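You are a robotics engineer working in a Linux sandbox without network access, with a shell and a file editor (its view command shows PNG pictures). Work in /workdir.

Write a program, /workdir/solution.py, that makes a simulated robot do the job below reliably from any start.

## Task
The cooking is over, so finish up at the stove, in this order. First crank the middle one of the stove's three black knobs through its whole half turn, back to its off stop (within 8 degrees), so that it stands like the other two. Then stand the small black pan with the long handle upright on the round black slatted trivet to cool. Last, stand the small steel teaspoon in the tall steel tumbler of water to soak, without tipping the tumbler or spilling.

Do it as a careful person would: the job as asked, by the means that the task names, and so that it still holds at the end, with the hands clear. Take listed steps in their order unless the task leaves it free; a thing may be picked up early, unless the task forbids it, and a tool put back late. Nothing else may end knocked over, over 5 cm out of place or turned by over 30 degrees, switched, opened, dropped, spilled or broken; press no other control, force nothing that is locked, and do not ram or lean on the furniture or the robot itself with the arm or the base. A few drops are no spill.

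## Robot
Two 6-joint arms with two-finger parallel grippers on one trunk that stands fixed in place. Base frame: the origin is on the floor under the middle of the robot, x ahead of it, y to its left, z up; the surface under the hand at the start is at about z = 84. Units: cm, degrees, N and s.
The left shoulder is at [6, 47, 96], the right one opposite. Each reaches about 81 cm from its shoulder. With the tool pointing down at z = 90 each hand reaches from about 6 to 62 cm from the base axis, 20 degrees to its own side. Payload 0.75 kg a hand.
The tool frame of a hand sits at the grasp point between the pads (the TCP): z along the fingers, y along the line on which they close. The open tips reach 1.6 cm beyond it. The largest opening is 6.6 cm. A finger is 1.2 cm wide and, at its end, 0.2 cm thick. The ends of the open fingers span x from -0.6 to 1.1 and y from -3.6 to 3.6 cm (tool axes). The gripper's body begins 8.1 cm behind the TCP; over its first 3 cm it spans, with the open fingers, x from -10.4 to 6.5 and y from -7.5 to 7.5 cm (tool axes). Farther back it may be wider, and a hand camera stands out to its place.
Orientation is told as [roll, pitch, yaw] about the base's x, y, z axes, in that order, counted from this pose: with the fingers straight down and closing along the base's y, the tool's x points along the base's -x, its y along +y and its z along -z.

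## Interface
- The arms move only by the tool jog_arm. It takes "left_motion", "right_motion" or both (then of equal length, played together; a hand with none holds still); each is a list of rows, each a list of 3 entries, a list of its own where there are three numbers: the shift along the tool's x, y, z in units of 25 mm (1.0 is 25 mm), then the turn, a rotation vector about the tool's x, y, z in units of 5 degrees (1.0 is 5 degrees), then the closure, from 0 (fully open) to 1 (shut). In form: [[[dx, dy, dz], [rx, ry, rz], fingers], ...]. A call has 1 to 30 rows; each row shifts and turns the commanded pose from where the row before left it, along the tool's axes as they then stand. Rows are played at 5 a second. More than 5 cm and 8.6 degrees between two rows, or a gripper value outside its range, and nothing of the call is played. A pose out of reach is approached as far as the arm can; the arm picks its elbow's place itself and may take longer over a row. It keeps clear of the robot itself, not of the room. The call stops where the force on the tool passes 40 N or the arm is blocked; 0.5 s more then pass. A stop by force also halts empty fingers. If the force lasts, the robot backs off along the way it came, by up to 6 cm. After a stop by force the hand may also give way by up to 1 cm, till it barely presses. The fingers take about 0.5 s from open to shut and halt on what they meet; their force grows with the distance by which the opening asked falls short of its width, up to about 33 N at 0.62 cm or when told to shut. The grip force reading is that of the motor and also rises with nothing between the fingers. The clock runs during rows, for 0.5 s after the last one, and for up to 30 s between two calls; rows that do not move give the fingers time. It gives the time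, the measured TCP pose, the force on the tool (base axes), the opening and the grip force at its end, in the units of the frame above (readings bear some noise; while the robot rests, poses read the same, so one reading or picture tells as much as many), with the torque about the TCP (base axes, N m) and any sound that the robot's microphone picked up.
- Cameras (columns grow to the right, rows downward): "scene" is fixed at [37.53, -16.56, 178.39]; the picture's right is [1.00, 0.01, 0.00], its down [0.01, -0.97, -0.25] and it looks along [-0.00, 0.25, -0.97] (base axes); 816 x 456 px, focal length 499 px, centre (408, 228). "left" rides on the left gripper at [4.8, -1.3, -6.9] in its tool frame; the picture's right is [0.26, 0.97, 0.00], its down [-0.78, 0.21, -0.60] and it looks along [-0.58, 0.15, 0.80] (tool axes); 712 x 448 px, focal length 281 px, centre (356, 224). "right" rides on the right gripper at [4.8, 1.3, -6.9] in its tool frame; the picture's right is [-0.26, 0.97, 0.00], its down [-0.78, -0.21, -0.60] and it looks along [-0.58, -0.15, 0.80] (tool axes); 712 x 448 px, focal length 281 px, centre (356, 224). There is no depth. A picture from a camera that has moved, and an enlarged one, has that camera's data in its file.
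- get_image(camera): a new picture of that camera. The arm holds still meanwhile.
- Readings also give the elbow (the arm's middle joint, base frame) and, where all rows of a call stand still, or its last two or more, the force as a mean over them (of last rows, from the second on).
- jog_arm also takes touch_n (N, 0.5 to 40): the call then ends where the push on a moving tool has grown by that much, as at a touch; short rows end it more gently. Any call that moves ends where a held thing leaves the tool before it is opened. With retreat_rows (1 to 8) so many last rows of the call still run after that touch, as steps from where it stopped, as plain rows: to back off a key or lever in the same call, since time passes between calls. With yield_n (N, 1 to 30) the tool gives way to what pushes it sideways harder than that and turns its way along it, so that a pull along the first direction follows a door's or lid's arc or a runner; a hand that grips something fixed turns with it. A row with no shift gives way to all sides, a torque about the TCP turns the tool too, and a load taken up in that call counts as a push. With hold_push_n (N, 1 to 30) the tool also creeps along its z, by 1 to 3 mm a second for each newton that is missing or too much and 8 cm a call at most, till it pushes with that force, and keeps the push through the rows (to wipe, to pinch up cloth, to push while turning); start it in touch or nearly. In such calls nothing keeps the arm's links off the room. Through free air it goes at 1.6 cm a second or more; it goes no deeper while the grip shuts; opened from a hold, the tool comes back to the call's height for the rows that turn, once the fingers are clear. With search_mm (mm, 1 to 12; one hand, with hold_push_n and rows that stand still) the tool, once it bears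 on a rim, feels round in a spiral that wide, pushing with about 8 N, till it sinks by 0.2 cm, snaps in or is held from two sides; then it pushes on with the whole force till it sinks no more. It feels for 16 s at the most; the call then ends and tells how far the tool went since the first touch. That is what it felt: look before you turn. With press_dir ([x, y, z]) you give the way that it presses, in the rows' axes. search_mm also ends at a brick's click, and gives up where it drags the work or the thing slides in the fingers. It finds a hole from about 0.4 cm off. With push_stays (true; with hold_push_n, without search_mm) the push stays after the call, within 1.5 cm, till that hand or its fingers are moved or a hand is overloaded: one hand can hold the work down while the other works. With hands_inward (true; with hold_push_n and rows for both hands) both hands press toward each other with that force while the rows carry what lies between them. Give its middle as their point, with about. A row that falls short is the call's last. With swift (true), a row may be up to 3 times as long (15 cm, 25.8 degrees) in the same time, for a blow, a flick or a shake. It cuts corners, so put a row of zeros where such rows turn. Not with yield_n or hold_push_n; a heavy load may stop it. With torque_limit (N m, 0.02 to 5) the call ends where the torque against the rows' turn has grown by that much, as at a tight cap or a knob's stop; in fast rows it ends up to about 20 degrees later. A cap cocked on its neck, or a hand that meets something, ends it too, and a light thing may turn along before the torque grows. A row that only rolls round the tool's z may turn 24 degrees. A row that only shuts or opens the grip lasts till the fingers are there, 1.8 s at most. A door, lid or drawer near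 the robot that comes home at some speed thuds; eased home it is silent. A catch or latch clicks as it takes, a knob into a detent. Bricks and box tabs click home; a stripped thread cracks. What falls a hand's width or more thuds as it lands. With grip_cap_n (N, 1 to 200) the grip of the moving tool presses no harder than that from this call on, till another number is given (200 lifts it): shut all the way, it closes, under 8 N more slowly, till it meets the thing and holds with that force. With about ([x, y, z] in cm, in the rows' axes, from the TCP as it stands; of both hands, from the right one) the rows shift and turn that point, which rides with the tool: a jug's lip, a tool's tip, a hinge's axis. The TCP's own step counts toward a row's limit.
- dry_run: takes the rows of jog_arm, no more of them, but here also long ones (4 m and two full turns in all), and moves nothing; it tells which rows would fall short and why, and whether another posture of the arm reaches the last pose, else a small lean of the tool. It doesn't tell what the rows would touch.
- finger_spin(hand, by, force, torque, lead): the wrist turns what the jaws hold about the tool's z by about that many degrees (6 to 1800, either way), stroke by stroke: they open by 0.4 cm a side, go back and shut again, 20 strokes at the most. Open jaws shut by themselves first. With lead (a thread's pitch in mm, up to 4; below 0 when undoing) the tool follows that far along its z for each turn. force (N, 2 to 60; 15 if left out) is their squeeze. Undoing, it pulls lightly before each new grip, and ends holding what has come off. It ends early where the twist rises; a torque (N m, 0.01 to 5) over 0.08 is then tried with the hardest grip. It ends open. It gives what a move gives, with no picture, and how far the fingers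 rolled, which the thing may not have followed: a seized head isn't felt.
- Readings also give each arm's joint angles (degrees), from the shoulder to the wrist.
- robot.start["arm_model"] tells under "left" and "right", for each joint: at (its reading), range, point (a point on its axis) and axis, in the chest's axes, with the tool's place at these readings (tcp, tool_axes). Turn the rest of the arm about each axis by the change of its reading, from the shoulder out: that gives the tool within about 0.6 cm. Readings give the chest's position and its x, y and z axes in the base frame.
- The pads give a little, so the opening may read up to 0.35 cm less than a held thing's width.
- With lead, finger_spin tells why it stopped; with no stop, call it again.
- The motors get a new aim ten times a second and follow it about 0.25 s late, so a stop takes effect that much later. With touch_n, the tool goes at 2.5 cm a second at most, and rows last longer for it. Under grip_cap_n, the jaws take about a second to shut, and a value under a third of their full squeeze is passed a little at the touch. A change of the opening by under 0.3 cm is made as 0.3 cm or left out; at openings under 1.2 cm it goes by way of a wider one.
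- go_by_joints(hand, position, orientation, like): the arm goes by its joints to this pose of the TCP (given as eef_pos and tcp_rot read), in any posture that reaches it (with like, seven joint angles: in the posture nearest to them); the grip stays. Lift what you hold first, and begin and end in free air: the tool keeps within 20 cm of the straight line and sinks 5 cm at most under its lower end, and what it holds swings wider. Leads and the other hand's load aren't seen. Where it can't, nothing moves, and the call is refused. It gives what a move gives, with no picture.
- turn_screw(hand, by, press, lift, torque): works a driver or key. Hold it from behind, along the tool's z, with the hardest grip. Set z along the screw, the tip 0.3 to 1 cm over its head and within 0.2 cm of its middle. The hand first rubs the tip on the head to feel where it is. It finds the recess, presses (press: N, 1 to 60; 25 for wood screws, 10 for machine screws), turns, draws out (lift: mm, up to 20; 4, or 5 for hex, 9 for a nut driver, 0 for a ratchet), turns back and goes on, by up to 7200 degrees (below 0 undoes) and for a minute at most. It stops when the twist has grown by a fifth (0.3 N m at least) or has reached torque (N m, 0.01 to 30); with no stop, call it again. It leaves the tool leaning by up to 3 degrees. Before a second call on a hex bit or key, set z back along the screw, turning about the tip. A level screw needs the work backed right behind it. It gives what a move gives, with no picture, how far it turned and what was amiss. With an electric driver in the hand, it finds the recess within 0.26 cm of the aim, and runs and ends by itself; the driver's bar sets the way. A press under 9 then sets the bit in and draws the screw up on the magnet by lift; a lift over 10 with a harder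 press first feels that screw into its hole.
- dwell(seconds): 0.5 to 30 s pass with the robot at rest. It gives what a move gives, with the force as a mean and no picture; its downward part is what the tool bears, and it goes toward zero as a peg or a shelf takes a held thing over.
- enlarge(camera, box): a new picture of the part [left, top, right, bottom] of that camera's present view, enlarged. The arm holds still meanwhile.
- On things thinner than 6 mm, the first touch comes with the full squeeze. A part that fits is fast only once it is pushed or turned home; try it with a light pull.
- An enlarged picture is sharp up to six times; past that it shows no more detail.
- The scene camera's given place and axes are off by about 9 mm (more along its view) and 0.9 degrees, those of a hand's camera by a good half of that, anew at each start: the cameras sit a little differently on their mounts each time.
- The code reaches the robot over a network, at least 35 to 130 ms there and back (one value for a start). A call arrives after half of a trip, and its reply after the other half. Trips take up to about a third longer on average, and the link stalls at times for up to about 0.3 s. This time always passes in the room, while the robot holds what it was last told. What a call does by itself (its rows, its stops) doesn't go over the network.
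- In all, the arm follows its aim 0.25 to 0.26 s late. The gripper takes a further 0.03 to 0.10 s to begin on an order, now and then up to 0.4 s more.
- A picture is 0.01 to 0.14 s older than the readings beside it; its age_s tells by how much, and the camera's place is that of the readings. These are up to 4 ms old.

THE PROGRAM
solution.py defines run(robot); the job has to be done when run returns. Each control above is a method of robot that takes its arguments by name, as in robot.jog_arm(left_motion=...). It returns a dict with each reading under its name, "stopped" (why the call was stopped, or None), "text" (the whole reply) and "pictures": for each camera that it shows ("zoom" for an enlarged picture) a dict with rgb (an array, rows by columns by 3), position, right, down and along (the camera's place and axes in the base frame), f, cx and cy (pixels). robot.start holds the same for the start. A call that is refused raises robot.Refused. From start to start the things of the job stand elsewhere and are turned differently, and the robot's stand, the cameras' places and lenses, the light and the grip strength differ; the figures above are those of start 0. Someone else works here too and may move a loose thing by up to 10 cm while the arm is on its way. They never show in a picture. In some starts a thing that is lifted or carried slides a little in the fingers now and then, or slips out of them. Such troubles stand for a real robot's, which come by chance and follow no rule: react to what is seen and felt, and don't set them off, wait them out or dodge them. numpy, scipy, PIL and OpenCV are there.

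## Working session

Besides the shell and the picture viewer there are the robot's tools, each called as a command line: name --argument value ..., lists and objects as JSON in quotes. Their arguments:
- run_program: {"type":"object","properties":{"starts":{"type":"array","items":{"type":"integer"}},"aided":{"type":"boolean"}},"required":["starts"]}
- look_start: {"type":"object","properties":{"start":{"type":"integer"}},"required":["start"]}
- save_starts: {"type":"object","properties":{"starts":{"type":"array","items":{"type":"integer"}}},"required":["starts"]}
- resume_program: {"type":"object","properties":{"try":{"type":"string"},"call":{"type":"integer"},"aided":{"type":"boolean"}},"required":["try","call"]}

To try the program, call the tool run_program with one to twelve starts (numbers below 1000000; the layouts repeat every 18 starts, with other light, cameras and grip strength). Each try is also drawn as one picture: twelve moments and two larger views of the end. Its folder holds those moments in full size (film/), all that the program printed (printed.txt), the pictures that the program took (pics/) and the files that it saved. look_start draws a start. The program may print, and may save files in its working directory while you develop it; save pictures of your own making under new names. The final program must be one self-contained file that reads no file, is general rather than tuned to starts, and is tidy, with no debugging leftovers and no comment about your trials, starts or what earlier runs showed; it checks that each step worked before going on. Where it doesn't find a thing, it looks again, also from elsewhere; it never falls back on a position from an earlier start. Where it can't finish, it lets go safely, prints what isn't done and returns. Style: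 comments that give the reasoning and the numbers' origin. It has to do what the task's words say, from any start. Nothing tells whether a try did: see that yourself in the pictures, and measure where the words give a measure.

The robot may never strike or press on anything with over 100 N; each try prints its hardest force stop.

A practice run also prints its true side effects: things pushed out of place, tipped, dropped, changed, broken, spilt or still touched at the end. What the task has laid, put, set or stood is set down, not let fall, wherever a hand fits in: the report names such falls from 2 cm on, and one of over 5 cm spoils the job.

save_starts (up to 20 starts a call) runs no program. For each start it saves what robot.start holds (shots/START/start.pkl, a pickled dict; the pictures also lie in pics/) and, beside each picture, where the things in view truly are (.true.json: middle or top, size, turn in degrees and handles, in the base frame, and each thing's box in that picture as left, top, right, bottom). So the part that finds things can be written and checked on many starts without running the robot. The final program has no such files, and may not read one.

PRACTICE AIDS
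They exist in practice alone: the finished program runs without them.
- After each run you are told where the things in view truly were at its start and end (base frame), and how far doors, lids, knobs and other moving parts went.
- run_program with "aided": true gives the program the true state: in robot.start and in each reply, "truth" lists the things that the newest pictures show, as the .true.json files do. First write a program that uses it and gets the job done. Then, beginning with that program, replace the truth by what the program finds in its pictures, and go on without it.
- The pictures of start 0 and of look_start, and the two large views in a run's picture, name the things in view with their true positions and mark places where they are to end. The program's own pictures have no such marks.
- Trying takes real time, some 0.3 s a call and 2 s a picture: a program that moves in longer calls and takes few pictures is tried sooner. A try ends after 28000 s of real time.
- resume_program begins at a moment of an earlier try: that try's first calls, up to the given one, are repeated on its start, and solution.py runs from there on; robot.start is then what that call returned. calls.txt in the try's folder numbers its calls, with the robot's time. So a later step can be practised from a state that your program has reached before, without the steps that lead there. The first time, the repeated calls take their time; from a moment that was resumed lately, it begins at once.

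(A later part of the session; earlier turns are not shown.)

```bash
cd /workdir && sed -n 1160,1520p solution.py
```

```text
# --------------------------------------------------------------------------- step 3: the spoon

SPOON_AXIS = np.array([[along, 0, 0.7] for along in np.linspace(SPOON_END, SPOON_TIP, 8)])
HANGING = np.array([[0, 0, -1.0], [0, -1, 0], [-1, 0, 0]])  # bowl down, its back toward x
HANDLE_HEIGHTS = {-1: 0.33, 0: 0.5, 3.3: 1.15, 5: 1.3}       # over the counter, at so many cm toward the bowl


class Pinch:
    """A way to take the lying spoon by the edges of its handle, with the fingertips on the counter.

    The fingers are pitched toward the bowl and rolled by 0 or 180. They have to shut in line with
    the handle, or they roll it over; so where the arm needs it, the handle is first swung round.
    """

    def __init__(self, along, pitch, roll=0, swing=0):
        self.along, self.swing, height = along, swing, HANDLE_HEIGHTS[along]
        axes = pointing(0, 90 - pitch, roll)
        tips = 0.5 * abs(axes[2, 0])  # the height of the tips' middle, 0.5 cm from their corners
        self.hand = Thing([along, 0, height] + ((tips - height) / axes[2, 2] - TIP) * axes[:, 2], axes)
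        self.held = Thing(*ORIGIN).carried(self.hand.pose, ORIGIN)
        self.doubt = (0.25 / height) ** 2 + abs(swing) / 100 + (pitch / 110) ** 2  # a low handle may be missed

    def swung(self, spoon, pivot=SPOON_BOWL):
        """The spoon after the swing. Pushed at its light handle, it turns on its bowl."""
        axes = spoon.axes @ rotation(self.swing * UP)
        return Thing(spoon.at(pivot * X) - pivot * axes[:, 0], axes)

    def pose(self, spoon):
        return self.hand.carried(ORIGIN, spoon.pose).pose

    def astride(self, spoon):
        """The hand over the handle before the swing, already turned as it will be after it."""
        return self.pose(self.swung(spoon, self.along))


def hover(place, axes):
    return place - 3 * axes[:, 2] + 3 * UP, axes


def risk(kitchen, arm, hands, held=None):
    """Under 1 if the arm is at ease in all these poses and nothing is touched; held is the spoon in tool axes."""
    body = np.vstack([hand_points(*hand) for hand in hands])
    room = min(distance_to_tumbler(body, kitchen.tumbler), distance_to_pan(body, kitchen.pan),
               body[:, 2].min() - COUNTER + 1)
    if held:
        spoon = np.vstack([held.carried(ORIGIN, hand).at(SPOON_AXIS) for hand in hands])
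        room = min(room, distance_to_tumbler(spoon, kitchen.tumbler) + 0.7, distance_to_pan(spoon, kitchen.pan) + 0.7)
    return max(arm.strain(*hand) for hand in hands) + max(0, 2.5 - room) / 1.5


def hanging(tumbler, azimuth, height, before=0):
    """The spoon upright with its tip that high over the counter, that far before the tumbler's axis."""
    axes = rotation(azimuth * UP) @ HANGING
    return Thing(tumbler.place - before * heading(azimuth) + height * UP - axes @ SPOON_AXIS[-1], axes)


def stations(tumbler, azimuth):
    """Before the tumbler, over it, and in it."""
    over = TUMBLER_HEIGHT + 3.5  # leaves room for a spoon that has slid in the fingers
    return hanging(tumbler, azimuth, over, 9), hanging(tumbler, azimuth, over), hanging(tumbler, azimuth, TUMBLER_FLOOR)


def joint_way(arm, first, last):
    """Poses between two, with all joints turning evenly: so the wrist rolls the way it has room."""
    start, end = arm.joints(*first), arm.joints(*last)
    return [arm.pose_at(joints) for joints in np.linspace(start, end, int(np.abs(end - start).max() / 7) + 2)[1:]]


def plan_soak(kitchen, spoon):
    """The risk, arm, pinch and azimuth for taking the spoon straight into the tumbler.

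    The hand holds it at a slant of 42 degrees: while it lies, that keeps the gripper off the
    counter, and when it hangs, it keeps the fingers off the tumbler's rim.
    """
    arm, pinch = kitchen.nearest(kitchen.tumbler), Pinch(0, 42)
    grip = pinch.pose(spoon)
    taking, plans = risk(kitchen, arm, [grip, hover(*grip)]), [(2, 0)]
    for azimuth in sorted(range(-90, 91, 15), key=abs) if taking < 1 else ():
        hands = [pinch.pose(goal) for goal in stations(kitchen.tumbler, azimuth)]
        soaking = max(arm.strain(*hand) for hand in hands)
        if soaking < min(plans)[0]:
            bringing = risk(kitchen, arm, joint_way(arm, hover(*grip), hands[0])[::3], pinch.held)
            plans.append((max(taking, bringing, soaking), azimuth))
    danger, azimuth = min(plans, key=lambda plan: plan[0])
    return danger, arm, pinch, azimuth


def lay_way(spoon, goal, lift, count):
    """The spoon's poses on its way over the counter. It turns late, when it has left its neighbours."""
    turn = wrapped(goal.azimuth - spoon.azimuth)
    return [Thing(spoon.place + (goal.place - spoon.place) * part + lift * UP,
                  rotation((spoon.azimuth + turn * part ** 2) * UP)) for part in np.linspace(0, 1, count)]


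def lay_goals(kitchen):
    """Places for the spoon with their drawbacks, across the spot where the pan stood, as that is
    known to be clear. One that only gets it out of a corner means laying it once more."""
    goals = []
    for azimuth in range(-180, 180, 20):
        options = []
        for shift in itertools.product((0, -3), (0, -3, 3), (0,)):
            goal = Thing(kitchen.clearing + shift - SPOON_MIDDLE * heading(azimuth), rotation(azimuth * UP))
            if level_distance(goal.at(SPOON_AXIS), kitchen.trivet.place).min() > TRIVET_RADIUS + 2:
                danger = max(plan_soak(kitchen, Thing(goal.place, rotation((azimuth + off) * UP)))[0]
                             for off in (-12, 12))  # it may turn as the fingers open
                options.append((min(2 * danger, 1.5) + np.linalg.norm(shift) / 20, goal))
        goals += sorted(options, key=lambda option: option[0])[:1]
    return goals


def plan_lay(kitchen):
    """The arm, pinch, goal and lift for laying the spoon where it can be taken into the tumbler.
    It goes 1.6 cm over the counter, unless the hand has to pass over the tumbler."""
    pinches = [Pinch(along, pitch, roll, swing) for along in HANDLE_HEIGHTS
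               for pitch in (-50, -40, -20, 0, 20, 30, 40, 50) for roll in (0, 180)
               for swing in (range(-45, 46, 15) if along <= 0 else [0])]  # pushed nearer the bowl, all of it slides
    ways = sorted(((drawback + (lift > 2), goal, lift) for drawback, goal in lay_goals(kitchen) for lift in (1.6, 10)),
                  key=lambda way: way[0])
    least, plan = 6, None
    for pinch, arm in itertools.product(sorted(pinches, key=lambda pinch: pinch.doubt), kitchen.arms.values()):
        spoon, first = pinch.swung(kitchen.spoon), pinch.astride(kitchen.spoon)
        if pinch.doubt > least or stretch(arm.side, *first) > 61.5:
            continue
        taking = risk(kitchen, arm, [first, hover(*first), pinch.pose(spoon)])
        for drawback, goal, lift in ways:
            if taking > 1.1 or pinch.doubt + 1.5 * taking + drawback > least:
                break
            hands = [pinch.pose(pose) for pose in lay_way(spoon, goal, lift, 7) + [goal]]
            if np.abs(np.diff([arm.joints(*hand) for hand in hands], axis=0)).max() < 180:  # no joint meets its limit
                laying = max(taking, risk(kitchen, arm, hands + [hover(*hands[-1])], pinch.held))
                if laying < 1.1 and pinch.doubt + 1.5 * laying + drawback < least:
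                    least, plan = pinch.doubt + 1.5 * laying + drawback, (arm, pinch, goal, lift)
    if not plan:
        raise Trouble("the spoon cannot be reached safely")
    return plan


def holds_spoon(arm):
    """The gap reads 0.4 to 0.7 across the handle's edges, and 0.15 once it has rolled on its side."""
    return 0.07 < arm.gap < 1.2


def straddle(kitchen, arm, pose_for_spoon, gap):
    """Find the spoon from close by, and stand the fingertips on the counter beside its handle."""
    for above in (3, 0):  # the last look is the closest, since someone may move the spoon
        place, axes = hover(*pose_for_spoon(kitchen.spoon))
        arm.move(place + above * UP, axes)
        arm.set_gap(OPENING)
        view = kitchen.look(arm)
        seen = settle(view, SPOON, kitchen.spoon, (0.5, 0.5, 0), (8, 0, 3), SPOON_AXIS[4])  # it rocks on its bowl
        if seen.fit < 0.43 + 0.1 * level_distance(seen.place, kitchen.spoon.place):  # the bare grain gives up to 0.43
            raise Trouble("the spoon is no longer where it was seen")
        kitchen.spoon = Thing([*seen.at(0.5 * UP)[:2], COUNTER], rotation(seen.azimuth * UP))
    place, axes = pose_for_spoon(kitchen.spoon)
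    arm.set_gap(gap)
    arm.move(place + 1.8 * UP, axes, within=0.25, step=1)
    arm.move(place - 0.4 * UP, axes, step=0.4, tries=1, free=False)  # so the soft arm bears with a few newtons


def take_spoon(kitchen, arm, pinch):
    kitchen.travel(kitchen.ready(arm), *hover(*pinch.astride(kitchen.spoon)))
    if pinch.swing:
        straddle(kitchen, arm, pinch.astride, 3.6)
        kitchen.spoon = pinch.swung(kitchen.spoon)
        slack = 1.45 * np.sign(pinch.swing)  # half the gap, less half the handle
        pushed = Thing(kitchen.spoon.at(-slack * Y), kitchen.spoon.axes)
        arm.move(*pinch.pose(pushed), step=0.5, tries=1, free=False)
        arm.move(pinch.pose(kitchen.spoon)[0] + 0.5 * UP, step=0.5, tries=1, free=False)
    straddle(kitchen, arm, pinch.pose, 2.4)
    arm.set_gap(1.3, grip_cap_n=200)
    arm.set_gap(0)
    if not holds_spoon(arm):
        arm.set_gap(2.4)
        raise Trouble("the fingers did not get the spoon's handle")


def put_spoon_down(arm, place, axes):
    if holds_spoon(arm):
        arm.move(place - 0.2 * UP, axes, step=0.6, tries=1, free=False)
        arm.set_gap(2.4)
    arm.move(*hover(*arm.pose()), step=1, tries=1)


def lay_spoon(kitchen):
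    arm, pinch, goal, lift = plan_lay(kitchen)
    take_spoon(kitchen, arm, pinch)
    spoon = kitchen.spoon
    count = int(max(level_distance(spoon.place, goal.place) / 1.5, abs(wrapped(goal.azimuth - spoon.azimuth)) / 4)) + 2
    way = [pinch.pose(pose) for pose in lay_way(spoon, goal, lift, count)]
    arm.move(*way[0], step=0.8)
    if holds_spoon(arm) and arm.follow(way[1:]):
        kitchen.look(arm)
    below = arm.pose()[0] - lift * UP, arm.pose()[1]  # where a stop has ended the way
    put_spoon_down(arm, *(below if arm.reading["stopped"] else pinch.pose(goal)))


class Watch:
    """The free hand's camera, held still beside the tumbler. The mirroring spoon is lost among
    the tins behind it, but stands out in the difference from a picture taken before it came."""

    def __init__(self, kitchen, arm, azimuth):
        self.arm, self.tumbler = arm, kitchen.tumbler
        azimuth -= 62 * SIDES[arm.side]  # aslant: the spoon's swing shows from the side, its bowl from the front
        pose = self.tumbler.place - 16 * heading(azimuth) + 18 * UP, pointing(azimuth, 40)
        kitchen.travel(arm, *pose)
        arm.set_gap(OPENING)
        arm.move(*pose, within=1)
        self.before = kitchen.look(arm)
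        # Across its line of sight this camera places tumbler and spoon alike; along it, the plan is better.
        across = heading(azimuth + 90)
        kitchen.tumbler = self.tumbler = Thing(self.tumbler.place + across * (across @ self.tumbler_shift(self.before)))

    def tumbler_shift(self, view):
        seen = settle(view, TUMBLER, self.tumbler, (0.5, 0.5, 0))
        if seen.fit < 0.42 or level_distance(seen.place, self.tumbler.place) > 1.8:  # clutter gives up to 0.36
            raise Trouble("the tumbler is no longer where it was seen")
        return seen.place - self.tumbler.place

    def change(self, holder):
        view, (place, axes) = self.arm.picture(), holder.pose()
        self.tumbler_shift(view)
        view.grey -= self.before.grey
        for hull in finger_hulls(holder.gap):
            view.hide(place + hull @ axes.T)
        return view

    def measure(self, load):
        """How the spoon hangs: between the pads it can slide, swing, and roll on either side."""
        view, held, fits = self.change(load.arm), load.unslipped(), []
        pads = HANDLE_HEIGHTS[0] * UP
        for roll in (0,) if load.arm.gap > 0.3 else (90, -90):
            freedom = ((1, 0.4, 0), (0, 0, 9)) if roll else ((1, 0, 0.4), (0, 9, 0))
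            rolled = rotation(roll * heading(0, -11))  # the handle slopes by 11 degrees where it is held
            turns = [held.axes @ rotation(swing * Y) @ rolled for swing in (0, 25, -25, 50)]
            fits.append(best_of([settle(view, SPOON, Thing(held.at(pads) - turn @ pads, turn), *freedom, pads)
                                 for turn in turns], -1))
        if max(seen.fit for seen in fits) < 0.2:  # an empty hand gives under 0.1
            raise Trouble("the spoon cannot be seen in the hand")
        weights = [np.exp(seen.fit / 0.07) for seen in fits]  # where the side is in doubt, the middle is safe
        end, tip = np.average([seen.at(SPOON_AXIS[[0, -1]]) for seen in fits], 0, weights)
        along, _, across = (tip - end) @ held.axes
        axes = held.axes @ rotation(-azimuth_of([along, across]) * Y)
        load.update(Thing(tip - axes @ SPOON_AXIS[-1], axes))

    def spoon_stands(self, holder):
        """Whether the end of a handle has appeared over the rim, leaning any way."""
        view, end = self.change(holder), [SPOON[0][SPOON[0][:, 0, 0] < -0.5], SPOON[2]]
        fits = []
        for azimuth, lean in itertools.product(range(0, 360, 45), (-16, 16)):
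            upright = hanging(self.tumbler, azimuth, TUMBLER_FLOOR)
            axes = upright.axes @ rotation(lean * Y)
            leaning = Thing(upright.at(SPOON_BOWL * X) - SPOON_BOWL * axes[:, 0], axes)
            fits.append(settle(view, end, leaning, (0.15, 0.3, 0.3), (0, 6, 5), SPOON_BOWL * X).fit)
        return max(fits) > 0.5  # a handle gives over 0.7, an empty tumbler under 0.3


def bring_spoon(kitchen, load, azimuth):
    """Lift the spoon, and turn it bowl down on the way to before the tumbler."""
    arm = load.arm
    arm.move(*hover(*arm.pose()), step=0.8, tries=1)
    if holds_spoon(arm):
        arm.follow(joint_way(arm, arm.pose(), load.hand_for(stations(kitchen.tumbler, azimuth)[0])))
    if not holds_spoon(arm):
        raise Trouble("the spoon has slipped out of the fingers")
    kitchen.look(arm)


def aim_spoon(kitchen, load, azimuth, watch):
    """Hang the spoon over the tumbler's middle. The bowl has 2 cm to spare at the rim, and a
    sideways push of a newton there would tip the tumbler."""
    arm, over = load.arm, stations(kitchen.tumbler, azimuth)[1]
    for _ in range(4):
        if max(arm.strain(*load.hand_for(goal)) for goal in stations(kitchen.tumbler, azimuth)[1:]) > 1.1:
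            break
        arm.move(*load.hand_for(over), within=0.4, step=1.2)
        if not holds_spoon(arm):
            return
        kitchen.look(arm)
        watch.measure(load)
        if level_distance(load.now().at(SPOON_AXIS[2:]), kitchen.tumbler.place).max() < 0.9:
            return
    raise Trouble("the spoon hangs too badly in the fingers")


def soak_spoon(kitchen, arm, pinch, azimuth):
    other, = (hand for hand in kitchen.arms.values() if hand is not arm)
    kitchen.park(kitchen.ready(other))
    take_spoon(kitchen, arm, pinch)
    grip = arm.pose()
    load = Load(arm, pinch.held.carried(ORIGIN, grip))
    try:
        bring_spoon(kitchen, load, azimuth)
        before = arm.pose()
        watch = Watch(kitchen, other, azimuth)
        aim_spoon(kitchen, load, azimuth, watch)
    except Trouble:
        if holds_spoon(arm):  # back the way it came
            kitchen.park(other)
            arm.move(*pinch.pose(stations(kitchen.tumbler, azimuth)[0]), within=1)
            arm.follow(joint_way(arm, arm.pose(), hover(*grip)))
        put_spoon_down(arm, *grip)
        raise
    if holds_spoon(arm):
        arm.move(*load.hand_for(stations(kitchen.tumbler, azimuth)[2]), step=0.7, tries=1, free=False)
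    arm.set_gap(3)
    place, axes = arm.pose()
    arm.move(place - 6 * axes[:, 2] + 2 * UP, step=0.8, tries=1)
    arm.move(*before, tries=1)
    return watch.spoon_stands(arm)


def stand_spoon_in_tumbler(kitchen):
    """One attempt; True if the spoon is seen standing in the tumbler after it."""
    kitchen.need("tumbler", "spoon")
    danger, *plan = plan_soak(kitchen, kitchen.spoon)
    if danger < 0.8:
        return soak_spoon(kitchen, *plan)
    lay_spoon(kitchen)
    return False


# ------------------------------------------------------------------------------------- the job

STEPS = ("turn the middle knob off", "stand the pan on the trivet", "stand the teaspoon in the tumbler")


def run(robot):
    """Look over the counter, try the first step that is not done, and so on till all are."""
    kitchen = Kitchen(robot)
    knob_off = pan_stands = spoon_stands = False
    troubles = []
    for _ in range(24):  # five rounds do it where nothing slips or is moved
        try:
            kitchen.survey()
            if not knob_off:
                knob_off = turn_knob_off(kitchen)
                continue
            kitchen.need("pan", "trivet")
            pan_stands = pan_on_trivet(kitchen)
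            if not pan_stands:
                stand_pan_on_trivet(kitchen)
            elif not spoon_stands:
                spoon_stands = stand_spoon_in_tumbler(kitchen)
            else:
                break
        except (Trouble, robot.Refused) as trouble:
            troubles.append(str(trouble))
            if troubles.count(troubles[-1]) > 5:
                break
    for arm in kitchen.arms.values():
        kitchen.park(arm)
    undone = [step for step, done in zip(STEPS, (knob_off, pan_stands, spoon_stands)) if not done]
    if undone:
        print(f"Not done: {'; '.join(undone)}. Troubles: {'; '.join(dict.fromkeys(troubles)) or 'none'}.")
    else:
        print("All done.")
```

```bash
cd /workdir && cp solution.py tmp/final_v2.py && grep -n -E "truth|open\(|log\(|pickle|json|imwrite" solution.py | grep -v "np.log"
```

```text
(no output)
```

run_program --starts '[301,302,303,304,305,306,307,308,309,310,311,312]' --aided false

```text
start 301: the program ran to its end; ended at 373 s after 246 calls; force stops 0; side effects: none; picture: runs/035_start301/film.png
truly, at the start (base frame, cm): middle gas knob middle [72.7, 17.4, 88.9], turned to 180.0 degrees (shut 0.0, open 180.0); small black tempering pan middle [42.0, 3.2, 87.3], turned -90.0 degrees; trivet top [38.0, 33.0, 85.8], turned -90.0 degrees; teaspoon middle [55.0, 0.0, 84.7], turned -90.0 degrees; steel tumbler middle [44.0, -12.0, 89.2], turned -90.0 degrees; trivet middle [38.0, 33.0, 84.9], turned -90.0 degrees; lighter plunger middle [60.1, 1.4, 85.0], slid to -0.0 (shut 0.0, open 1.4); steel gas lighter middle [68.0, -0.5, 84.9], turned 166.0 degrees; kitchen scale middle [40.0, -37.0, 84.9], turned -86.0 degrees; right gas knob middle [72.7, 6.2, 88.9], turned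 to -0.0 degrees (shut 0.0, open 180.0); kitchen scale tare button middle [31.8, -43.1, 85.9], slid to -0.0 (shut 0.0, open 0.2); left gas knob middle [72.7, 28.3, 88.9], turned to -0.0 degrees (shut 0.0, open 180.0); tall steel besan tin lid middle [65.0, -35.0, 96.5], turned -90.0 degrees; tall steel besan tin middle [65.0, -35.0, 90.5], turned -90.0 degrees; pot tongs handle middle [66.0, 45.9, 85.3], turned to -6.0 degrees (shut -6.0, open 35.0)
truly, at the end (base frame, cm): middle gas knob middle [72.7, 17.4, 88.9], turned to -0.0 degrees (shut 0.0, open 180.0); small black tempering pan middle [42.1, 32.8, 89.1], turned -3.0 degrees; trivet top [38.0, 33.0, 85.8], turned -90.0 degrees; teaspoon middle [45.9, -12.0, 91.1], turned 180.0 degrees; tumbler top [44.0, -12.0, 84.4], turned -90.0 degrees; trivet middle [38.0, 33.0, 84.9], turned -90.0 degrees; steel tumbler middle [44.0, -12.0, 89.2], turned -90.0 degrees; kitchen scale tare button middle [31.8, -43.1, 85.9], slid to -0.0 (shut 0.0, open 0.2); kitchen scale middle [40.0, -37.0, 84.9], turned -86.0 degrees
truly, parts that move: middle gas knob turns from 0 (shut) to 180 (open) degrees: 180 at the start, -0 to 180 on the way, -0 at the end; lighter plunger slides from 0 (shut) to 14 (open) mm: -0 at the start, -0 to -0 on the way, -0 at the end; right gas knob turns from 0 (shut) to 180 (open) degrees: -0 at the start, -0 to -0 on the way, -0 at the end; kitchen scale tare button slides from 0 (shut) to 2 (open) mm: -0 at the start, -0 to -0 on the way, -0 at the end; left gas knob turns from 0 (shut) to 180 (open) degrees: -0 at the start, -0 to -0 on the way, -0 at the end; pot tongs handle turns from -6 (shut) to 35 (open) degrees: -6 at the start, -6 to -6 on the way, -6 at the end
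All done.

start 302: the program ran to its end; ended at 350 s after 208 calls; force stops 0; side effects: none; picture: runs/035_start302/film.png
truly, at the start (base frame, cm): middle gas knob middle [77.7, 17.4, 88.9], turned to 180.0 degrees (shut 0.0, open 180.0); small black tempering pan middle [47.0, 3.2, 87.3], turned -90.0 degrees; trivet top [43.0, 33.0, 85.8], turned -90.0 degrees; teaspoon middle [60.0, 0.0, 84.7], turned -90.0 degrees; tumbler top [49.0, -12.0, 84.4], turned -90.0 degrees; steel tumbler middle [49.0, -12.0, 89.2], turned -90.0 degrees; trivet middle [43.0, 33.0, 84.9], turned -90.0 degrees; lighter plunger middle [65.1, 1.4, 85.0], slid to -0.0 (shut 0.0, open 1.4); kitchen scale middle [45.0, -37.0, 84.9], turned -86.0 degrees; kitchen scale tare button middle [36.8, -43.1, 85.9], slid to -0.0 (shut 0.0, open 0.2); steel gas lighter middle [73.0, -0.5, 84.9], turned 166.0 degrees
truly, at the end (base frame, cm): middle gas knob middle [77.7, 17.4, 88.9], turned to -0.0 degrees (shut 0.0, open 180.0); small black tempering pan middle [46.6, 33.9, 89.1], turned 6.0 degrees; trivet top [43.0, 33.0, 85.8], turned -90.0 degrees; teaspoon middle [50.8, -12.4, 91.0], turned -175.0 degrees; tumbler top [49.0, -12.0, 84.4], turned -90.0 degrees; trivet middle [43.0, 33.0, 84.9], turned -90.0 degrees; steel tumbler middle [49.0, -12.0, 89.2], turned -90.0 degrees; kitchen scale tare button middle [36.8, -43.1, 85.9], slid to -0.0 (shut 0.0, open 0.2); kitchen scale middle [45.0, -37.0, 84.9], turned -86.0 degrees
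truly, parts that move: middle gas knob turns from 0 (shut) to 180 (open) degrees: 180 at the start, -0 to 180 on the way, -0 at the end; lighter plunger slides from 0 (shut) to 14 (open) mm: -0 at the start, -0 to -0 on the way, -0 at the end; kitchen scale tare button slides from 0 (shut) to 2 (open) mm: -0 at the start, -0 to -0 on the way, -0 at the end; left gas knob turns from 0 (shut) to 180 (open) degrees: -0 at the start, -0 to -0 on the way, -0 at the end; right gas knob turns from 0 (shut) to 180 (open) degrees: -0 at the start, -0 to -0 on the way, -0 at the end; top drawer slides from 0 (shut) to 475 (open) mm: 0 at the start, 0 to 0 on the way, 0 at the end; pot tongs handle turns from -6 (shut) to 35 (open) degrees: -6 at the start, -6 to -6 on the way, -6 at the end
All done.

start 303: the program ran to its end; ended at 313 s after 191 calls; force stops 0; side effects: none; picture: runs/035_start303/film.png
truly, at the start (base frame, cm): middle gas knob middle [72.7, 12.4, 88.9], turned to 180.0 degrees (shut 0.0, open 180.0); small black tempering pan middle [42.0, -1.7, 87.3], turned -90.0 degrees; trivet top [38.0, 28.0, 85.8], turned -90.0 degrees; teaspoon middle [55.0, -5.0, 84.7], turned -90.0 degrees; trivet middle [38.0, 28.0, 84.9], turned -90.0 degrees; steel tumbler middle [44.0, -17.0, 89.2], turned -90.0 degrees; lighter plunger middle [60.1, -3.6, 85.0], slid to -0.0 (shut 0.0, open 1.4); pot tongs handle middle [66.0, 40.9, 85.3], turned to -6.0 degrees (shut -6.0, open 35.0); steel pot tongs middle [63.6, 42.2, 85.6], turned 151.0 degrees; left gas knob middle [72.7, 23.3, 88.9], turned to -0.0 degrees (shut 0.0, open 180.0); kitchen scale middle [40.0, -42.0, 84.9], turned -86.0 degrees
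truly, at the end (base frame, cm): middle gas knob middle [72.7, 12.4, 88.9], turned to -0.0 degrees (shut 0.0, open 180.0); small black tempering pan middle [42.1, 28.2, 89.1], turned 3.0 degrees; trivet top [38.0, 28.0, 85.8], turned -90.0 degrees; teaspoon middle [46.0, -16.7, 91.1], turned -177.0 degrees; tumbler top [44.0, -17.0, 84.4], turned -90.0 degrees; trivet middle [38.0, 28.0, 84.9], turned -90.0 degrees; steel tumbler middle [44.0, -17.0, 89.2], turned -90.0 degrees; kitchen scale tare button middle [31.8, -48.1, 85.9], slid to -0.0 (shut 0.0, open 0.2); kitchen scale middle [40.0, -42.0, 84.9], turned -86.0 degrees
truly, parts that move: middle gas knob turns from 0 (shut) to 180 (open) degrees: 180 at the start, -0 to 180 on the way, -0 at the end; lighter plunger slides from 0 (shut) to 14 (open) mm: -0 at the start, -0 to -0 on the way, -0 at the end; pot tongs handle turns from -6 (shut) to 35 (open) degrees: -6 at the start, -6 to -6 on the way, -6 at the end; left gas knob turns from 0 (shut) to 180 (open) degrees: -0 at the start, -0 to -0 on the way, -0 at the end; kitchen scale tare button slides from 0 (shut) to 2 (open) mm: -0 at the start, -0 to -0 on the way, -0 at the end; right gas knob turns from 0 (shut) to 180 (open) degrees: -0 at the start, -0 to -0 on the way, -0 at the end
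All done.

start 304: the program ran to its end; ended at 280 s after 174 calls; force stops 0; side effects: none; picture: runs/035_start304/film.png
truly, at the start (base frame, cm): middle gas knob middle [72.7, 17.4, 88.9], turned to 180.0 degrees (shut 0.0, open 180.0); small black tempering pan middle [42.0, 3.3, 87.3], turned -90.0 degrees; trivet top [38.0, 33.0, 85.8], turned -90.0 degrees; teaspoon middle [55.0, 0.0, 84.7], turned -90.0 degrees; steel tumbler middle [44.0, -12.0, 89.2], turned -90.0 degrees; trivet middle [38.0, 33.0, 84.9], turned -90.0 degrees; kitchen scale middle [40.0, -37.0, 84.9], turned -86.0 degrees; lighter plunger middle [60.1, 1.4, 85.0], slid to -0.0 (shut 0.0, open 1.4); left gas knob middle [72.7, 28.3, 88.9], turned to -0.0 degrees (shut 0.0, open 180.0); kitchen scale tare button middle [31.8, -43.1, 85.9], slid to -0.0 (shut 0.0, open 0.2); pot tongs handle middle [66.0, 45.9, 85.3], turned to -6.0 degrees (shut -6.0, open 35.0); steel pot tongs middle [63.6, 47.2, 85.6], turned 151.0 degrees
truly, at the end (base frame, cm): middle gas knob middle [72.7, 17.4, 88.9], turned to -0.0 degrees (shut 0.0, open 180.0); small black tempering pan middle [42.1, 32.6, 89.1], turned -1.0 degrees; trivet top [38.0, 33.0, 85.8], turned -90.0 degrees; teaspoon middle [45.8, -12.1, 91.0], turned 164.0 degrees; tumbler top [44.0, -12.0, 84.4], turned -90.0 degrees; steel tumbler middle [44.0, -12.0, 89.2], turned -90.0 degrees; trivet middle [38.0, 33.0, 84.9], turned -90.0 degrees; kitchen scale tare button middle [31.8, -43.1, 85.9], slid to -0.0 (shut 0.0, open 0.2); kitchen scale middle [40.0, -37.0, 84.9], turned -86.0 degrees
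truly, parts that move: middle gas knob turns from 0 (shut) to 180 (open) degrees: 180 at the start, -0 to 180 on the way, -0 at the end; lighter plunger slides from 0 (shut) to 14 (open) mm: -0 at the start, -0 to -0 on the way, -0 at the end; left gas knob turns from 0 (shut) to 180 (open) degrees: -0 at the start, -0 to -0 on the way, -0 at the end; kitchen scale tare button slides from 0 (shut) to 2 (open) mm: -0 at the start, -0 to -0 on the way, -0 at the end; pot tongs handle turns from -6 (shut) to 35 (open) degrees: -6 at the start, -6 to -6 on the way, -6 at the end; right gas knob turns from 0 (shut) to 180 (open) degrees: -0 at the start, -0 to -0 on the way, -0 at the end; left cupboard door turns from 0 (shut) to 108 (open) degrees: 0 at the start, 0 to 0 on the way, 0 at the end
All done.

start 305: the program ran to its end; ended at 311 s after 191 calls; force stops 0; side effects: none; picture: runs/035_start305/film.png
truly, at the start (base frame, cm): middle gas knob middle [72.7, 12.4, 88.9], turned to 180.0 degrees (shut 0.0, open 180.0); small black tempering pan middle [42.0, -1.7, 87.3], turned -90.0 degrees; trivet top [38.0, 28.0, 85.8], turned -90.0 degrees; teaspoon middle [55.0, -5.0, 84.7], turned -90.0 degrees; tumbler top [44.0, -17.0, 84.4], turned -90.0 degrees; steel tumbler middle [44.0, -17.0, 89.2], turned -90.0 degrees; trivet middle [38.0, 28.0, 84.9], turned -90.0 degrees; lighter plunger middle [60.1, -3.6, 85.0], slid to -0.0 (shut 0.0, open 1.4); kitchen scale middle [40.0, -42.0, 84.9], turned -86.0 degrees; kitchen scale tare button middle [31.8, -48.1, 85.9], slid to -0.0 (shut 0.0, open 0.2)
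truly, at the end (base frame, cm): middle gas knob middle [72.7, 12.4, 88.9], turned to 0.0 degrees (shut 0.0, open 180.0); small black tempering pan middle [41.7, 27.9, 89.1], turned -1.0 degrees; trivet top [38.0, 28.0, 85.8], turned -90.0 degrees; teaspoon middle [46.2, -17.3, 91.2], turned -169.0 degrees; tumbler top [44.0, -17.0, 84.4], turned -90.0 degrees; trivet middle [38.0, 28.0, 84.9], turned -90.0 degrees; steel tumbler middle [44.0, -17.0, 89.2], turned -90.0 degrees; kitchen scale tare button middle [31.8, -48.1, 85.9], slid to -0.0 (shut 0.0, open 0.2); kitchen scale middle [40.0, -42.0, 84.9], turned -86.0 degrees
truly, parts that move: middle gas knob turns from 0 (shut) to 180 (open) degrees: 180 at the start, -0 to 180 on the way, 0 at the end; lighter plunger slides from 0 (shut) to 14 (open) mm: -0 at the start, -0 to -0 on the way, -0 at the end; kitchen scale tare button slides from 0 (shut) to 2 (open) mm: -0 at the start, -0 to -0 on the way, -0 at the end; left gas knob turns from 0 (shut) to 180 (open) degrees: -0 at the start, -0 to -0 on the way, -0 at the end; right gas knob turns from 0 (shut) to 180 (open) degrees: -0 at the start, -0 to -0 on the way, -0 at the end; pot tongs handle turns from -6 (shut) to 35 (open) degrees: -6 at the start, -6 to -6 on the way, -6 at the end; left cupboard door turns from 0 (shut) to 108 (open) degrees: 0 at the start, 0 to 0 on the way, 0 at the end
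All done.

start 306: the program ran to its end; ended at 290 s after 175 calls; force stops 0; side effects: none; picture: runs/035_start306/film.png
truly, at the start (base frame, cm): middle gas knob middle [72.7, 12.4, 88.9], turned to 180.0 degrees (shut 0.0, open 180.0); small black tempering pan middle [42.0, -1.8, 87.3], turned -90.0 degrees; trivet top [38.0, 28.0, 85.8], turned -90.0 degrees; teaspoon middle [55.0, -5.0, 84.7], turned -90.0 degrees; steel tumbler middle [44.0, -17.0, 89.2], turned -90.0 degrees; trivet middle [38.0, 28.0, 84.9], turned -90.0 degrees; lighter plunger middle [60.1, -3.6, 85.0], slid to -0.0 (shut 0.0, open 1.4); kitchen scale middle [40.0, -42.0, 84.9], turned -86.0 degrees; steel gas lighter middle [68.0, -5.5, 84.9], turned 166.0 degrees; kitchen scale tare button middle [31.8, -48.1, 85.9], slid to -0.0 (shut 0.0, open 0.2); tall steel besan tin lid middle [65.0, -40.0, 96.5], turned -90.0 degrees; right gas knob middle [72.7, 1.2, 88.9], turned to -0.0 degrees (shut 0.0, open 180.0); tall steel besan tin middle [65.0, -40.0, 90.5], turned -90.0 degrees
truly, at the end (base frame, cm): middle gas knob middle [72.7, 12.4, 88.9], turned to -0.0 degrees (shut 0.0, open 180.0); small black tempering pan middle [42.5, 28.5, 89.1], turned 6.0 degrees; trivet top [38.0, 28.0, 85.8], turned -90.0 degrees; teaspoon middle [46.1, -17.1, 91.1], turned 178.0 degrees; tumbler top [44.0, -17.0, 84.4], turned -90.0 degrees; trivet middle [38.0, 28.0, 84.9], turned -90.0 degrees; steel tumbler middle [44.0, -17.0, 89.2], turned -90.0 degrees; kitchen scale tare button middle [31.8, -48.1, 85.9], slid to -0.0 (shut 0.0, open 0.2); kitchen scale middle [40.0, -42.0, 84.9], turned -86.0 degrees
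truly, parts that move: middle gas knob turns from 0 (shut) to 180 (open) degrees: 180 at the start, -0 to 180 on the way, -0 at the end; lighter plunger slides from 0 (shut) to 14 (open) mm: -0 at the start, -0 to -0 on the way, -0 at the end; kitchen scale tare button slides from 0 (shut) to 2 (open) mm: -0 at the start, -0 to -0 on the way, -0 at the end; right gas knob turns from 0 (shut) to 180 (open) degrees: -0 at the start, -0 to -0 on the way, -0 at the end; left gas knob turns from 0 (shut) to 180 (open) degrees: -0 at the start, -0 to -0 on the way, -0 at the end; pot tongs handle turns from -6 (shut) to 35 (open) degrees: -6 at the start, -6 to -6 on the way, -6 at the end
All done.

start 307: the program ran to its end; ended at 336 s after 200 calls; force stops 0; side effects: none; picture: runs/035_start307/film.png
truly, at the start (base frame, cm): middle gas knob middle [72.7, 17.4, 88.9], turned to 180.0 degrees (shut 0.0, open 180.0); small black tempering pan middle [42.0, 3.2, 87.3], turned -90.0 degrees; trivet top [38.0, 33.0, 85.8], turned -90.0 degrees; teaspoon middle [55.0, 0.0, 84.7], turned -90.0 degrees; steel tumbler middle [44.0, -12.0, 89.2], turned -90.0 degrees; trivet middle [38.0, 33.0, 84.9], turned -90.0 degrees; kitchen scale middle [40.0, -37.0, 84.9], turned -86.0 degrees; lighter plunger middle [60.1, 1.4, 85.0], slid to -0.0 (shut 0.0, open 1.4); kitchen scale tare button middle [31.8, -43.1, 85.9], slid to -0.0 (shut 0.0, open 0.2); steel gas lighter middle [68.0, -0.5, 84.9], turned 166.0 degrees; tall steel besan tin lid middle [65.0, -35.0, 96.5], turned -90.0 degrees; tall steel besan tin middle [65.0, -35.0, 90.5], turned -90.0 degrees; left gas knob middle [72.7, 28.3, 88.9], turned to -0.0 degrees (shut 0.0, open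 180.0); right gas knob middle [72.7, 6.2, 88.9], turned to -0.0 degrees (shut 0.0, open 180.0); pot tongs handle middle [66.0, 45.9, 85.3], turned to -6.0 degrees (shut -6.0, open 35.0)
truly, at the end (base frame, cm): middle gas knob middle [72.7, 17.4, 88.9], turned to 0.0 degrees (shut 0.0, open 180.0); small black tempering pan middle [41.9, 32.1, 89.1], turned 0.0 degrees; trivet top [38.0, 33.0, 85.8], turned -90.0 degrees; teaspoon middle [45.8, -12.1, 91.0], turned -180.0 degrees; tumbler top [44.0, -12.0, 84.4], turned -90.0 degrees; trivet middle [38.0, 33.0, 84.9], turned -90.0 degrees; steel tumbler middle [44.0, -12.0, 89.2], turned -90.0 degrees; kitchen scale tare button middle [31.8, -43.1, 85.9], slid to -0.0 (shut 0.0, open 0.2); kitchen scale middle [40.0, -37.0, 84.9], turned -86.0 degrees
truly, parts that move: middle gas knob turns from 0 (shut) to 180 (open) degrees: 180 at the start, -0 to 180 on the way, 0 at the end; lighter plunger slides from 0 (shut) to 14 (open) mm: -0 at the start, -0 to -0 on the way, -0 at the end; kitchen scale tare button slides from 0 (shut) to 2 (open) mm: -0 at the start, -0 to -0 on the way, -0 at the end; left gas knob turns from 0 (shut) to 180 (open) degrees: -0 at the start, -0 to -0 on the way, -0 at the end; right gas knob turns from 0 (shut) to 180 (open) degrees: -0 at the start, -0 to -0 on the way, -0 at the end; pot tongs handle turns from -6 (shut) to 35 (open) degrees: -6 at the start, -6 to -6 on the way, -6 at the end
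All done.

start 308: the program ran to its end; ended at 300 s after 174 calls; force stops 0; side effects: none; picture: runs/035_start308/film.png
truly, at the start (base frame, cm): middle gas knob middle [72.7, 17.4, 88.9], turned to 180.0 degrees (shut 0.0, open 180.0); small black tempering pan middle [42.0, 3.3, 87.3], turned -90.0 degrees; trivet top [38.0, 33.0, 85.8], turned -90.0 degrees; teaspoon middle [55.0, 0.0, 84.7], turned -90.0 degrees; steel tumbler middle [44.0, -12.0, 89.2], turned -90.0 degrees; trivet middle [38.0, 33.0, 84.9], turned -90.0 degrees; lighter plunger middle [60.1, 1.4, 85.0], slid to -0.0 (shut 0.0, open 1.4); kitchen scale middle [40.0, -37.0, 84.9], turned -86.0 degrees; steel gas lighter middle [68.0, -0.5, 84.9], turned 166.0 degrees; kitchen scale tare button middle [31.8, -43.1, 85.9], slid to -0.0 (shut 0.0, open 0.2); tall steel besan tin lid middle [65.0, -35.0, 96.5], turned -90.0 degrees; right gas knob middle [72.7, 6.2, 88.9], turned to -0.0 degrees (shut 0.0, open 180.0); left gas knob middle [72.7, 28.3, 88.9], turned to -0.0 degrees (shut 0.0, open 180.0); tall steel besan tin middle [65.0, -35.0, 90.5], turned -90.0 degrees; pot tongs handle middle [66.0, 45.9, 85.3], turned to -6.0 degrees (shut -6.0, open 35.0); steel pot tongs middle [63.6, 47.2, 85.6], turned 151.0 degrees
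truly, at the end (base frame, cm): middle gas knob middle [72.7, 17.4, 88.9], turned to -0.0 degrees (shut 0.0, open 180.0); small black tempering pan middle [42.1, 33.1, 89.1], turned -2.0 degrees; trivet top [38.0, 33.0, 85.8], turned -90.0 degrees; teaspoon middle [45.8, -11.5, 91.0], turned 179.0 degrees; tumbler top [44.0, -12.0, 84.4], turned -90.0 degrees; trivet middle [38.0, 33.0, 84.9], turned -90.0 degrees; steel tumbler middle [44.0, -12.0, 89.2], turned -90.0 degrees; kitchen scale tare button middle [31.8, -43.1, 85.9], slid to -0.0 (shut 0.0, open 0.2); kitchen scale middle [40.0, -37.0, 84.9], turned -86.0 degrees
truly, parts that move: middle gas knob turns from 0 (shut) to 180 (open) degrees: 180 at the start, -0 to 180 on the way, -0 at the end; lighter plunger slides from 0 (shut) to 14 (open) mm: -0 at the start, -0 to -0 on the way, -0 at the end; kitchen scale tare button slides from 0 (shut) to 2 (open) mm: -0 at the start, -0 to -0 on the way, -0 at the end; right gas knob turns from 0 (shut) to 180 (open) degrees: -0 at the start, -0 to -0 on the way, -0 at the end; left gas knob turns from 0 (shut) to 180 (open) degrees: -0 at the start, -0 to -0 on the way, -0 at the end; pot tongs handle turns from -6 (shut) to 35 (open) degrees: -6 at the start, -6 to -6 on the way, -6 at the end
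All done.

start 309: the program ran to its end; ended at 303 s after 181 calls; force stops 0; side effects: none; picture: runs/035_start309/film.png
truly, at the start (base frame, cm): middle gas knob middle [72.7, 12.4, 88.9], turned to 180.0 degrees (shut 0.0, open 180.0); small black tempering pan middle [42.0, -1.7, 87.3], turned -90.0 degrees; trivet top [38.0, 28.0, 85.8], turned -90.0 degrees; teaspoon middle [55.0, -5.0, 84.7], turned -90.0 degrees; trivet middle [38.0, 28.0, 84.9], turned -90.0 degrees; steel tumbler middle [44.0, -17.0, 89.2], turned -90.0 degrees; lighter plunger middle [60.1, -3.6, 85.0], slid to -0.0 (shut 0.0, open 1.4); pot tongs handle middle [66.0, 40.9, 85.3], turned to -6.0 degrees (shut -6.0, open 35.0); steel pot tongs middle [63.6, 42.2, 85.6], turned 151.0 degrees; kitchen scale middle [40.0, -42.0, 84.9], turned -86.0 degrees; left gas knob middle [72.7, 23.3, 88.9], turned to -0.0 degrees (shut 0.0, open 180.0); steel gas lighter middle [68.0, -5.5, 84.9], turned 166.0 degrees; tall steel besan tin lid middle [65.0, -40.0, 96.5], turned -90.0 degrees; right gas knob middle [72.7, 1.2, 88.9], turned to -0.0 degrees (shut 0.0, open 180.0); tall steel besan tin middle [65.0, -40.0, 90.5], turned -90.0 degrees; wooden spoon middle [83.3, 32.2, 102.8], turned -116.0 degrees
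truly, at the end (base frame, cm): middle gas knob middle [72.7, 12.4, 88.9], turned to -0.0 degrees (shut 0.0, open 180.0); small black tempering pan middle [41.9, 28.2, 89.1], turned 1.0 degrees; trivet top [38.0, 28.0, 85.8], turned -90.0 degrees; teaspoon middle [45.9, -16.8, 91.0], turned -175.0 degrees; tumbler top [44.0, -17.0, 84.4], turned -90.0 degrees; trivet middle [38.0, 28.0, 84.9], turned -90.0 degrees; steel tumbler middle [44.0, -17.0, 89.2], turned -90.0 degrees; kitchen scale tare button middle [31.8, -48.1, 85.9], slid to -0.0 (shut 0.0, open 0.2); kitchen scale middle [40.0, -42.0, 84.9], turned -86.0 degrees
truly, parts that move: middle gas knob turns from 0 (shut) to 180 (open) degrees: 180 at the start, -0 to 180 on the way, -0 at the end; lighter plunger slides from 0 (shut) to 14 (open) mm: -0 at the start, -0 to -0 on the way, -0 at the end; pot tongs handle turns from -6 (shut) to 35 (open) degrees: -6 at the start, -6 to -6 on the way, -6 at the end; left gas knob turns from 0 (shut) to 180 (open) degrees: -0 at the start, -0 to -0 on the way, -0 at the end; right gas knob turns from 0 (shut) to 180 (open) degrees: -0 at the start, -0 to -0 on the way, -0 at the end; kitchen scale tare button slides from 0 (shut) to 2 (open) mm: -0 at the start, -0 to -0 on the way, -0 at the end
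All done.

start 310: the program ran to its end; ended at 291 s after 177 calls; force stops 0; side effects: none; picture: runs/035_start310/film.png
truly, at the start (base frame, cm): middle gas knob middle [72.7, 12.4, 88.9], turned to 180.0 degrees (shut 0.0, open 180.0); small black tempering pan middle [42.0, -1.7, 87.3], turned -90.0 degrees; trivet top [38.0, 28.0, 85.8], turned -90.0 degrees; teaspoon middle [55.0, -5.0, 84.7], turned -90.0 degrees; steel tumbler middle [44.0, -17.0, 89.2], turned -90.0 degrees; trivet middle [38.0, 28.0, 84.9], turned -90.0 degrees; lighter plunger middle [60.1, -3.6, 85.0], slid to -0.0 (shut 0.0, open 1.4); kitchen scale middle [40.0, -42.0, 84.9], turned -86.0 degrees; steel gas lighter middle [68.0, -5.5, 84.9], turned 166.0 degrees; kitchen scale tare button middle [31.8, -48.1, 85.9], slid to -0.0 (shut 0.0, open 0.2); right gas knob middle [72.7, 1.2, 88.9], turned to -0.0 degrees (shut 0.0, open 180.0); left gas knob middle [72.7, 23.3, 88.9], turned to -0.0 degrees (shut 0.0, open 180.0); tall steel besan tin lid middle [65.0, -40.0, 96.5], turned -90.0 degrees
truly, at the end (base frame, cm): middle gas knob middle [72.7, 12.4, 88.9], turned to -0.0 degrees (shut 0.0, open 180.0); small black tempering pan middle [42.5, 27.4, 89.1], turned 1.0 degrees; trivet top [38.0, 28.0, 85.8], turned -90.0 degrees; teaspoon middle [45.6, -17.0, 90.9], turned 180.0 degrees; tumbler top [44.0, -17.0, 84.4], turned -90.0 degrees; trivet middle [38.0, 28.0, 84.9], turned -90.0 degrees; steel tumbler middle [44.0, -17.0, 89.2], turned -90.0 degrees; kitchen scale tare button middle [31.8, -48.1, 85.9], slid to -0.0 (shut 0.0, open 0.2); kitchen scale middle [40.0, -42.0, 84.9], turned -86.0 degrees
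truly, parts that move: middle gas knob turns from 0 (shut) to 180 (open) degrees: 180 at the start, -0 to 180 on the way, -0 at the end; lighter plunger slides from 0 (shut) to 14 (open) mm: -0 at the start, -0 to -0 on the way, -0 at the end; kitchen scale tare button slides from 0 (shut) to 2 (open) mm: -0 at the start, -0 to -0 on the way, -0 at the end; right gas knob turns from 0 (shut) to 180 (open) degrees: -0 at the start, -0 to -0 on the way, -0 at the end; left gas knob turns from 0 (shut) to 180 (open) degrees: -0 at the start, -0 to -0 on the way, -0 at the end; pot tongs handle turns from -6 (shut) to 35 (open) degrees: -6 at the start, -6 to -6 on the way, -6 at the end
All done.

start 311: the program ran to its end; ended at 293 s after 175 calls; force stops 0; side effects: none; picture: runs/035_start311/film.png
truly, at the start (base frame, cm): middle gas knob middle [72.7, 12.4, 88.9], turned to 180.0 degrees (shut 0.0, open 180.0); small black tempering pan middle [42.0, -1.8, 87.3], turned -90.0 degrees; trivet top [38.0, 28.0, 85.8], turned -90.0 degrees; teaspoon middle [55.0, -5.0, 84.7], turned -90.0 degrees; steel tumbler middle [44.0, -17.0, 89.2], turned -90.0 degrees; trivet middle [38.0, 28.0, 84.9], turned -90.0 degrees; lighter plunger middle [60.1, -3.6, 85.0], slid to -0.0 (shut 0.0, open 1.4); kitchen scale middle [40.0, -42.0, 84.9], turned -86.0 degrees; steel gas lighter middle [68.0, -5.5, 84.9], turned 166.0 degrees; left gas knob middle [72.7, 23.3, 88.9], turned to -0.0 degrees (shut 0.0, open 180.0); pot tongs handle middle [66.0, 40.9, 85.3], turned to -6.0 degrees (shut -6.0, open 35.0); steel pot tongs middle [63.6, 42.2, 85.6], turned 151.0 degrees; kitchen scale tare button middle [31.8, -48.1, 85.9], slid to -0.0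 (shut 0.0, open 0.2); right gas knob middle [72.7, 1.2, 88.9], turned to -0.0 degrees (shut 0.0, open 180.0); tall steel besan tin lid middle [65.0, -40.0, 96.5], turned -90.0 degrees; tall steel besan tin middle [65.0, -40.0, 90.5], turned -90.0 degrees
truly, at the end (base frame, cm): middle gas knob middle [72.7, 12.4, 88.9], turned to -0.0 degrees (shut 0.0, open 180.0); small black tempering pan middle [42.1, 28.2, 89.1], turned 1.0 degrees; trivet top [38.0, 28.0, 85.8], turned -90.0 degrees; teaspoon middle [43.5, -15.1, 91.0], turned -78.0 degrees; tumbler top [44.0, -17.0, 84.4], turned -90.0 degrees; trivet middle [38.0, 28.0, 84.9], turned -90.0 degrees; steel tumbler middle [44.0, -17.0, 89.2], turned -90.0 degrees; kitchen scale tare button middle [31.8, -48.1, 85.9], slid to -0.0 (shut 0.0, open 0.2); kitchen scale middle [40.0, -42.0, 84.9], turned -86.0 degrees
truly, parts that move: middle gas knob turns from 0 (shut) to 180 (open) degrees: 180 at the start, -0 to 180 on the way, -0 at the end; lighter plunger slides from 0 (shut) to 14 (open) mm: -0 at the start, -0 to -0 on the way, -0 at the end; left gas knob turns from 0 (shut) to 180 (open) degrees: -0 at the start, -0 to -0 on the way, -0 at the end; pot tongs handle turns from -6 (shut) to 35 (open) degrees: -6 at the start, -6 to -6 on the way, -6 at the end; kitchen scale tare button slides from 0 (shut) to 2 (open) mm: -0 at the start, -0 to -0 on the way, -0 at the end; right gas knob turns from 0 (shut) to 180 (open) degrees: -0 at the start, -0 to -0 on the way, -0 at the end
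All done.

start 312: the program ran to its end; ended at 346 s after 209 calls; force stops 0; side effects: none; picture: runs/035_start312/film.png
truly, at the start (base frame, cm): middle gas knob middle [72.7, 12.4, 88.9], turned to 180.0 degrees (shut 0.0, open 180.0); small black tempering pan middle [42.0, -1.7, 87.3], turned -90.0 degrees; trivet top [38.0, 28.0, 85.8], turned -90.0 degrees; teaspoon middle [55.0, -5.0, 84.7], turned -90.0 degrees; tumbler top [44.0, -17.0, 84.4], turned -90.0 degrees; steel tumbler middle [44.0, -17.0, 89.2], turned -90.0 degrees; lighter plunger middle [60.1, -3.6, 85.0], slid to -0.0 (shut 0.0, open 1.4); trivet middle [38.0, 28.0, 84.9], turned -90.0 degrees; steel gas lighter middle [68.0, -5.5, 84.9], turned 166.0 degrees; kitchen scale middle [40.0, -42.0, 84.9], turned -86.0 degrees; right gas knob middle [72.7, 1.2, 88.9], turned to -0.0 degrees (shut 0.0, open 180.0)
truly, at the end (base frame, cm): middle gas knob middle [72.7, 12.4, 88.9], turned to -0.0 degrees (shut 0.0, open 180.0); small black tempering pan middle [41.4, 27.4, 89.1], turned 1.0 degrees; trivet top [38.0, 28.0, 85.8], turned -90.0 degrees; teaspoon middle [43.6, -14.6, 91.2], turned -76.0 degrees; tumbler top [44.0, -17.0, 84.4], turned -90.0 degrees; trivet middle [38.0, 28.0, 84.9], turned -90.0 degrees; steel tumbler middle [44.0, -17.0, 89.2], turned -90.0 degrees; kitchen scale tare button middle [31.8, -48.1, 85.9], slid to -0.0 (shut 0.0, open 0.2); kitchen scale middle [40.0, -42.0, 84.9], turned -86.0 degrees
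truly, parts that move: middle gas knob turns from 0 (shut) to 180 (open) degrees: 180 at the start, -0 to 180 on the way, -0 at the end; lighter plunger slides from 0 (shut) to 14 (open) mm: -0 at the start, -0 to -0 on the way, -0 at the end; right gas knob turns from 0 (shut) to 180 (open) degrees: -0 at the start, -0 to -0 on the way, -0 at the end; left gas knob turns from 0 (shut) to 180 (open) degrees: -0 at the start, -0 to -0 on the way, -0 at the end; pot tongs handle turns from -6 (shut) to 35 (open) degrees: -6 at the start, -6 to -6 on the way, -6 at the end; top drawer slides from 0 (shut) to 475 (open) mm: 0 at the start, 0 to 0 on the way, 0 at the end; kitchen scale tare button slides from 0 (shut) to 2 (open) mm: -0 at the start, -0 to -0 on the way, -0 at the end
All done.
```

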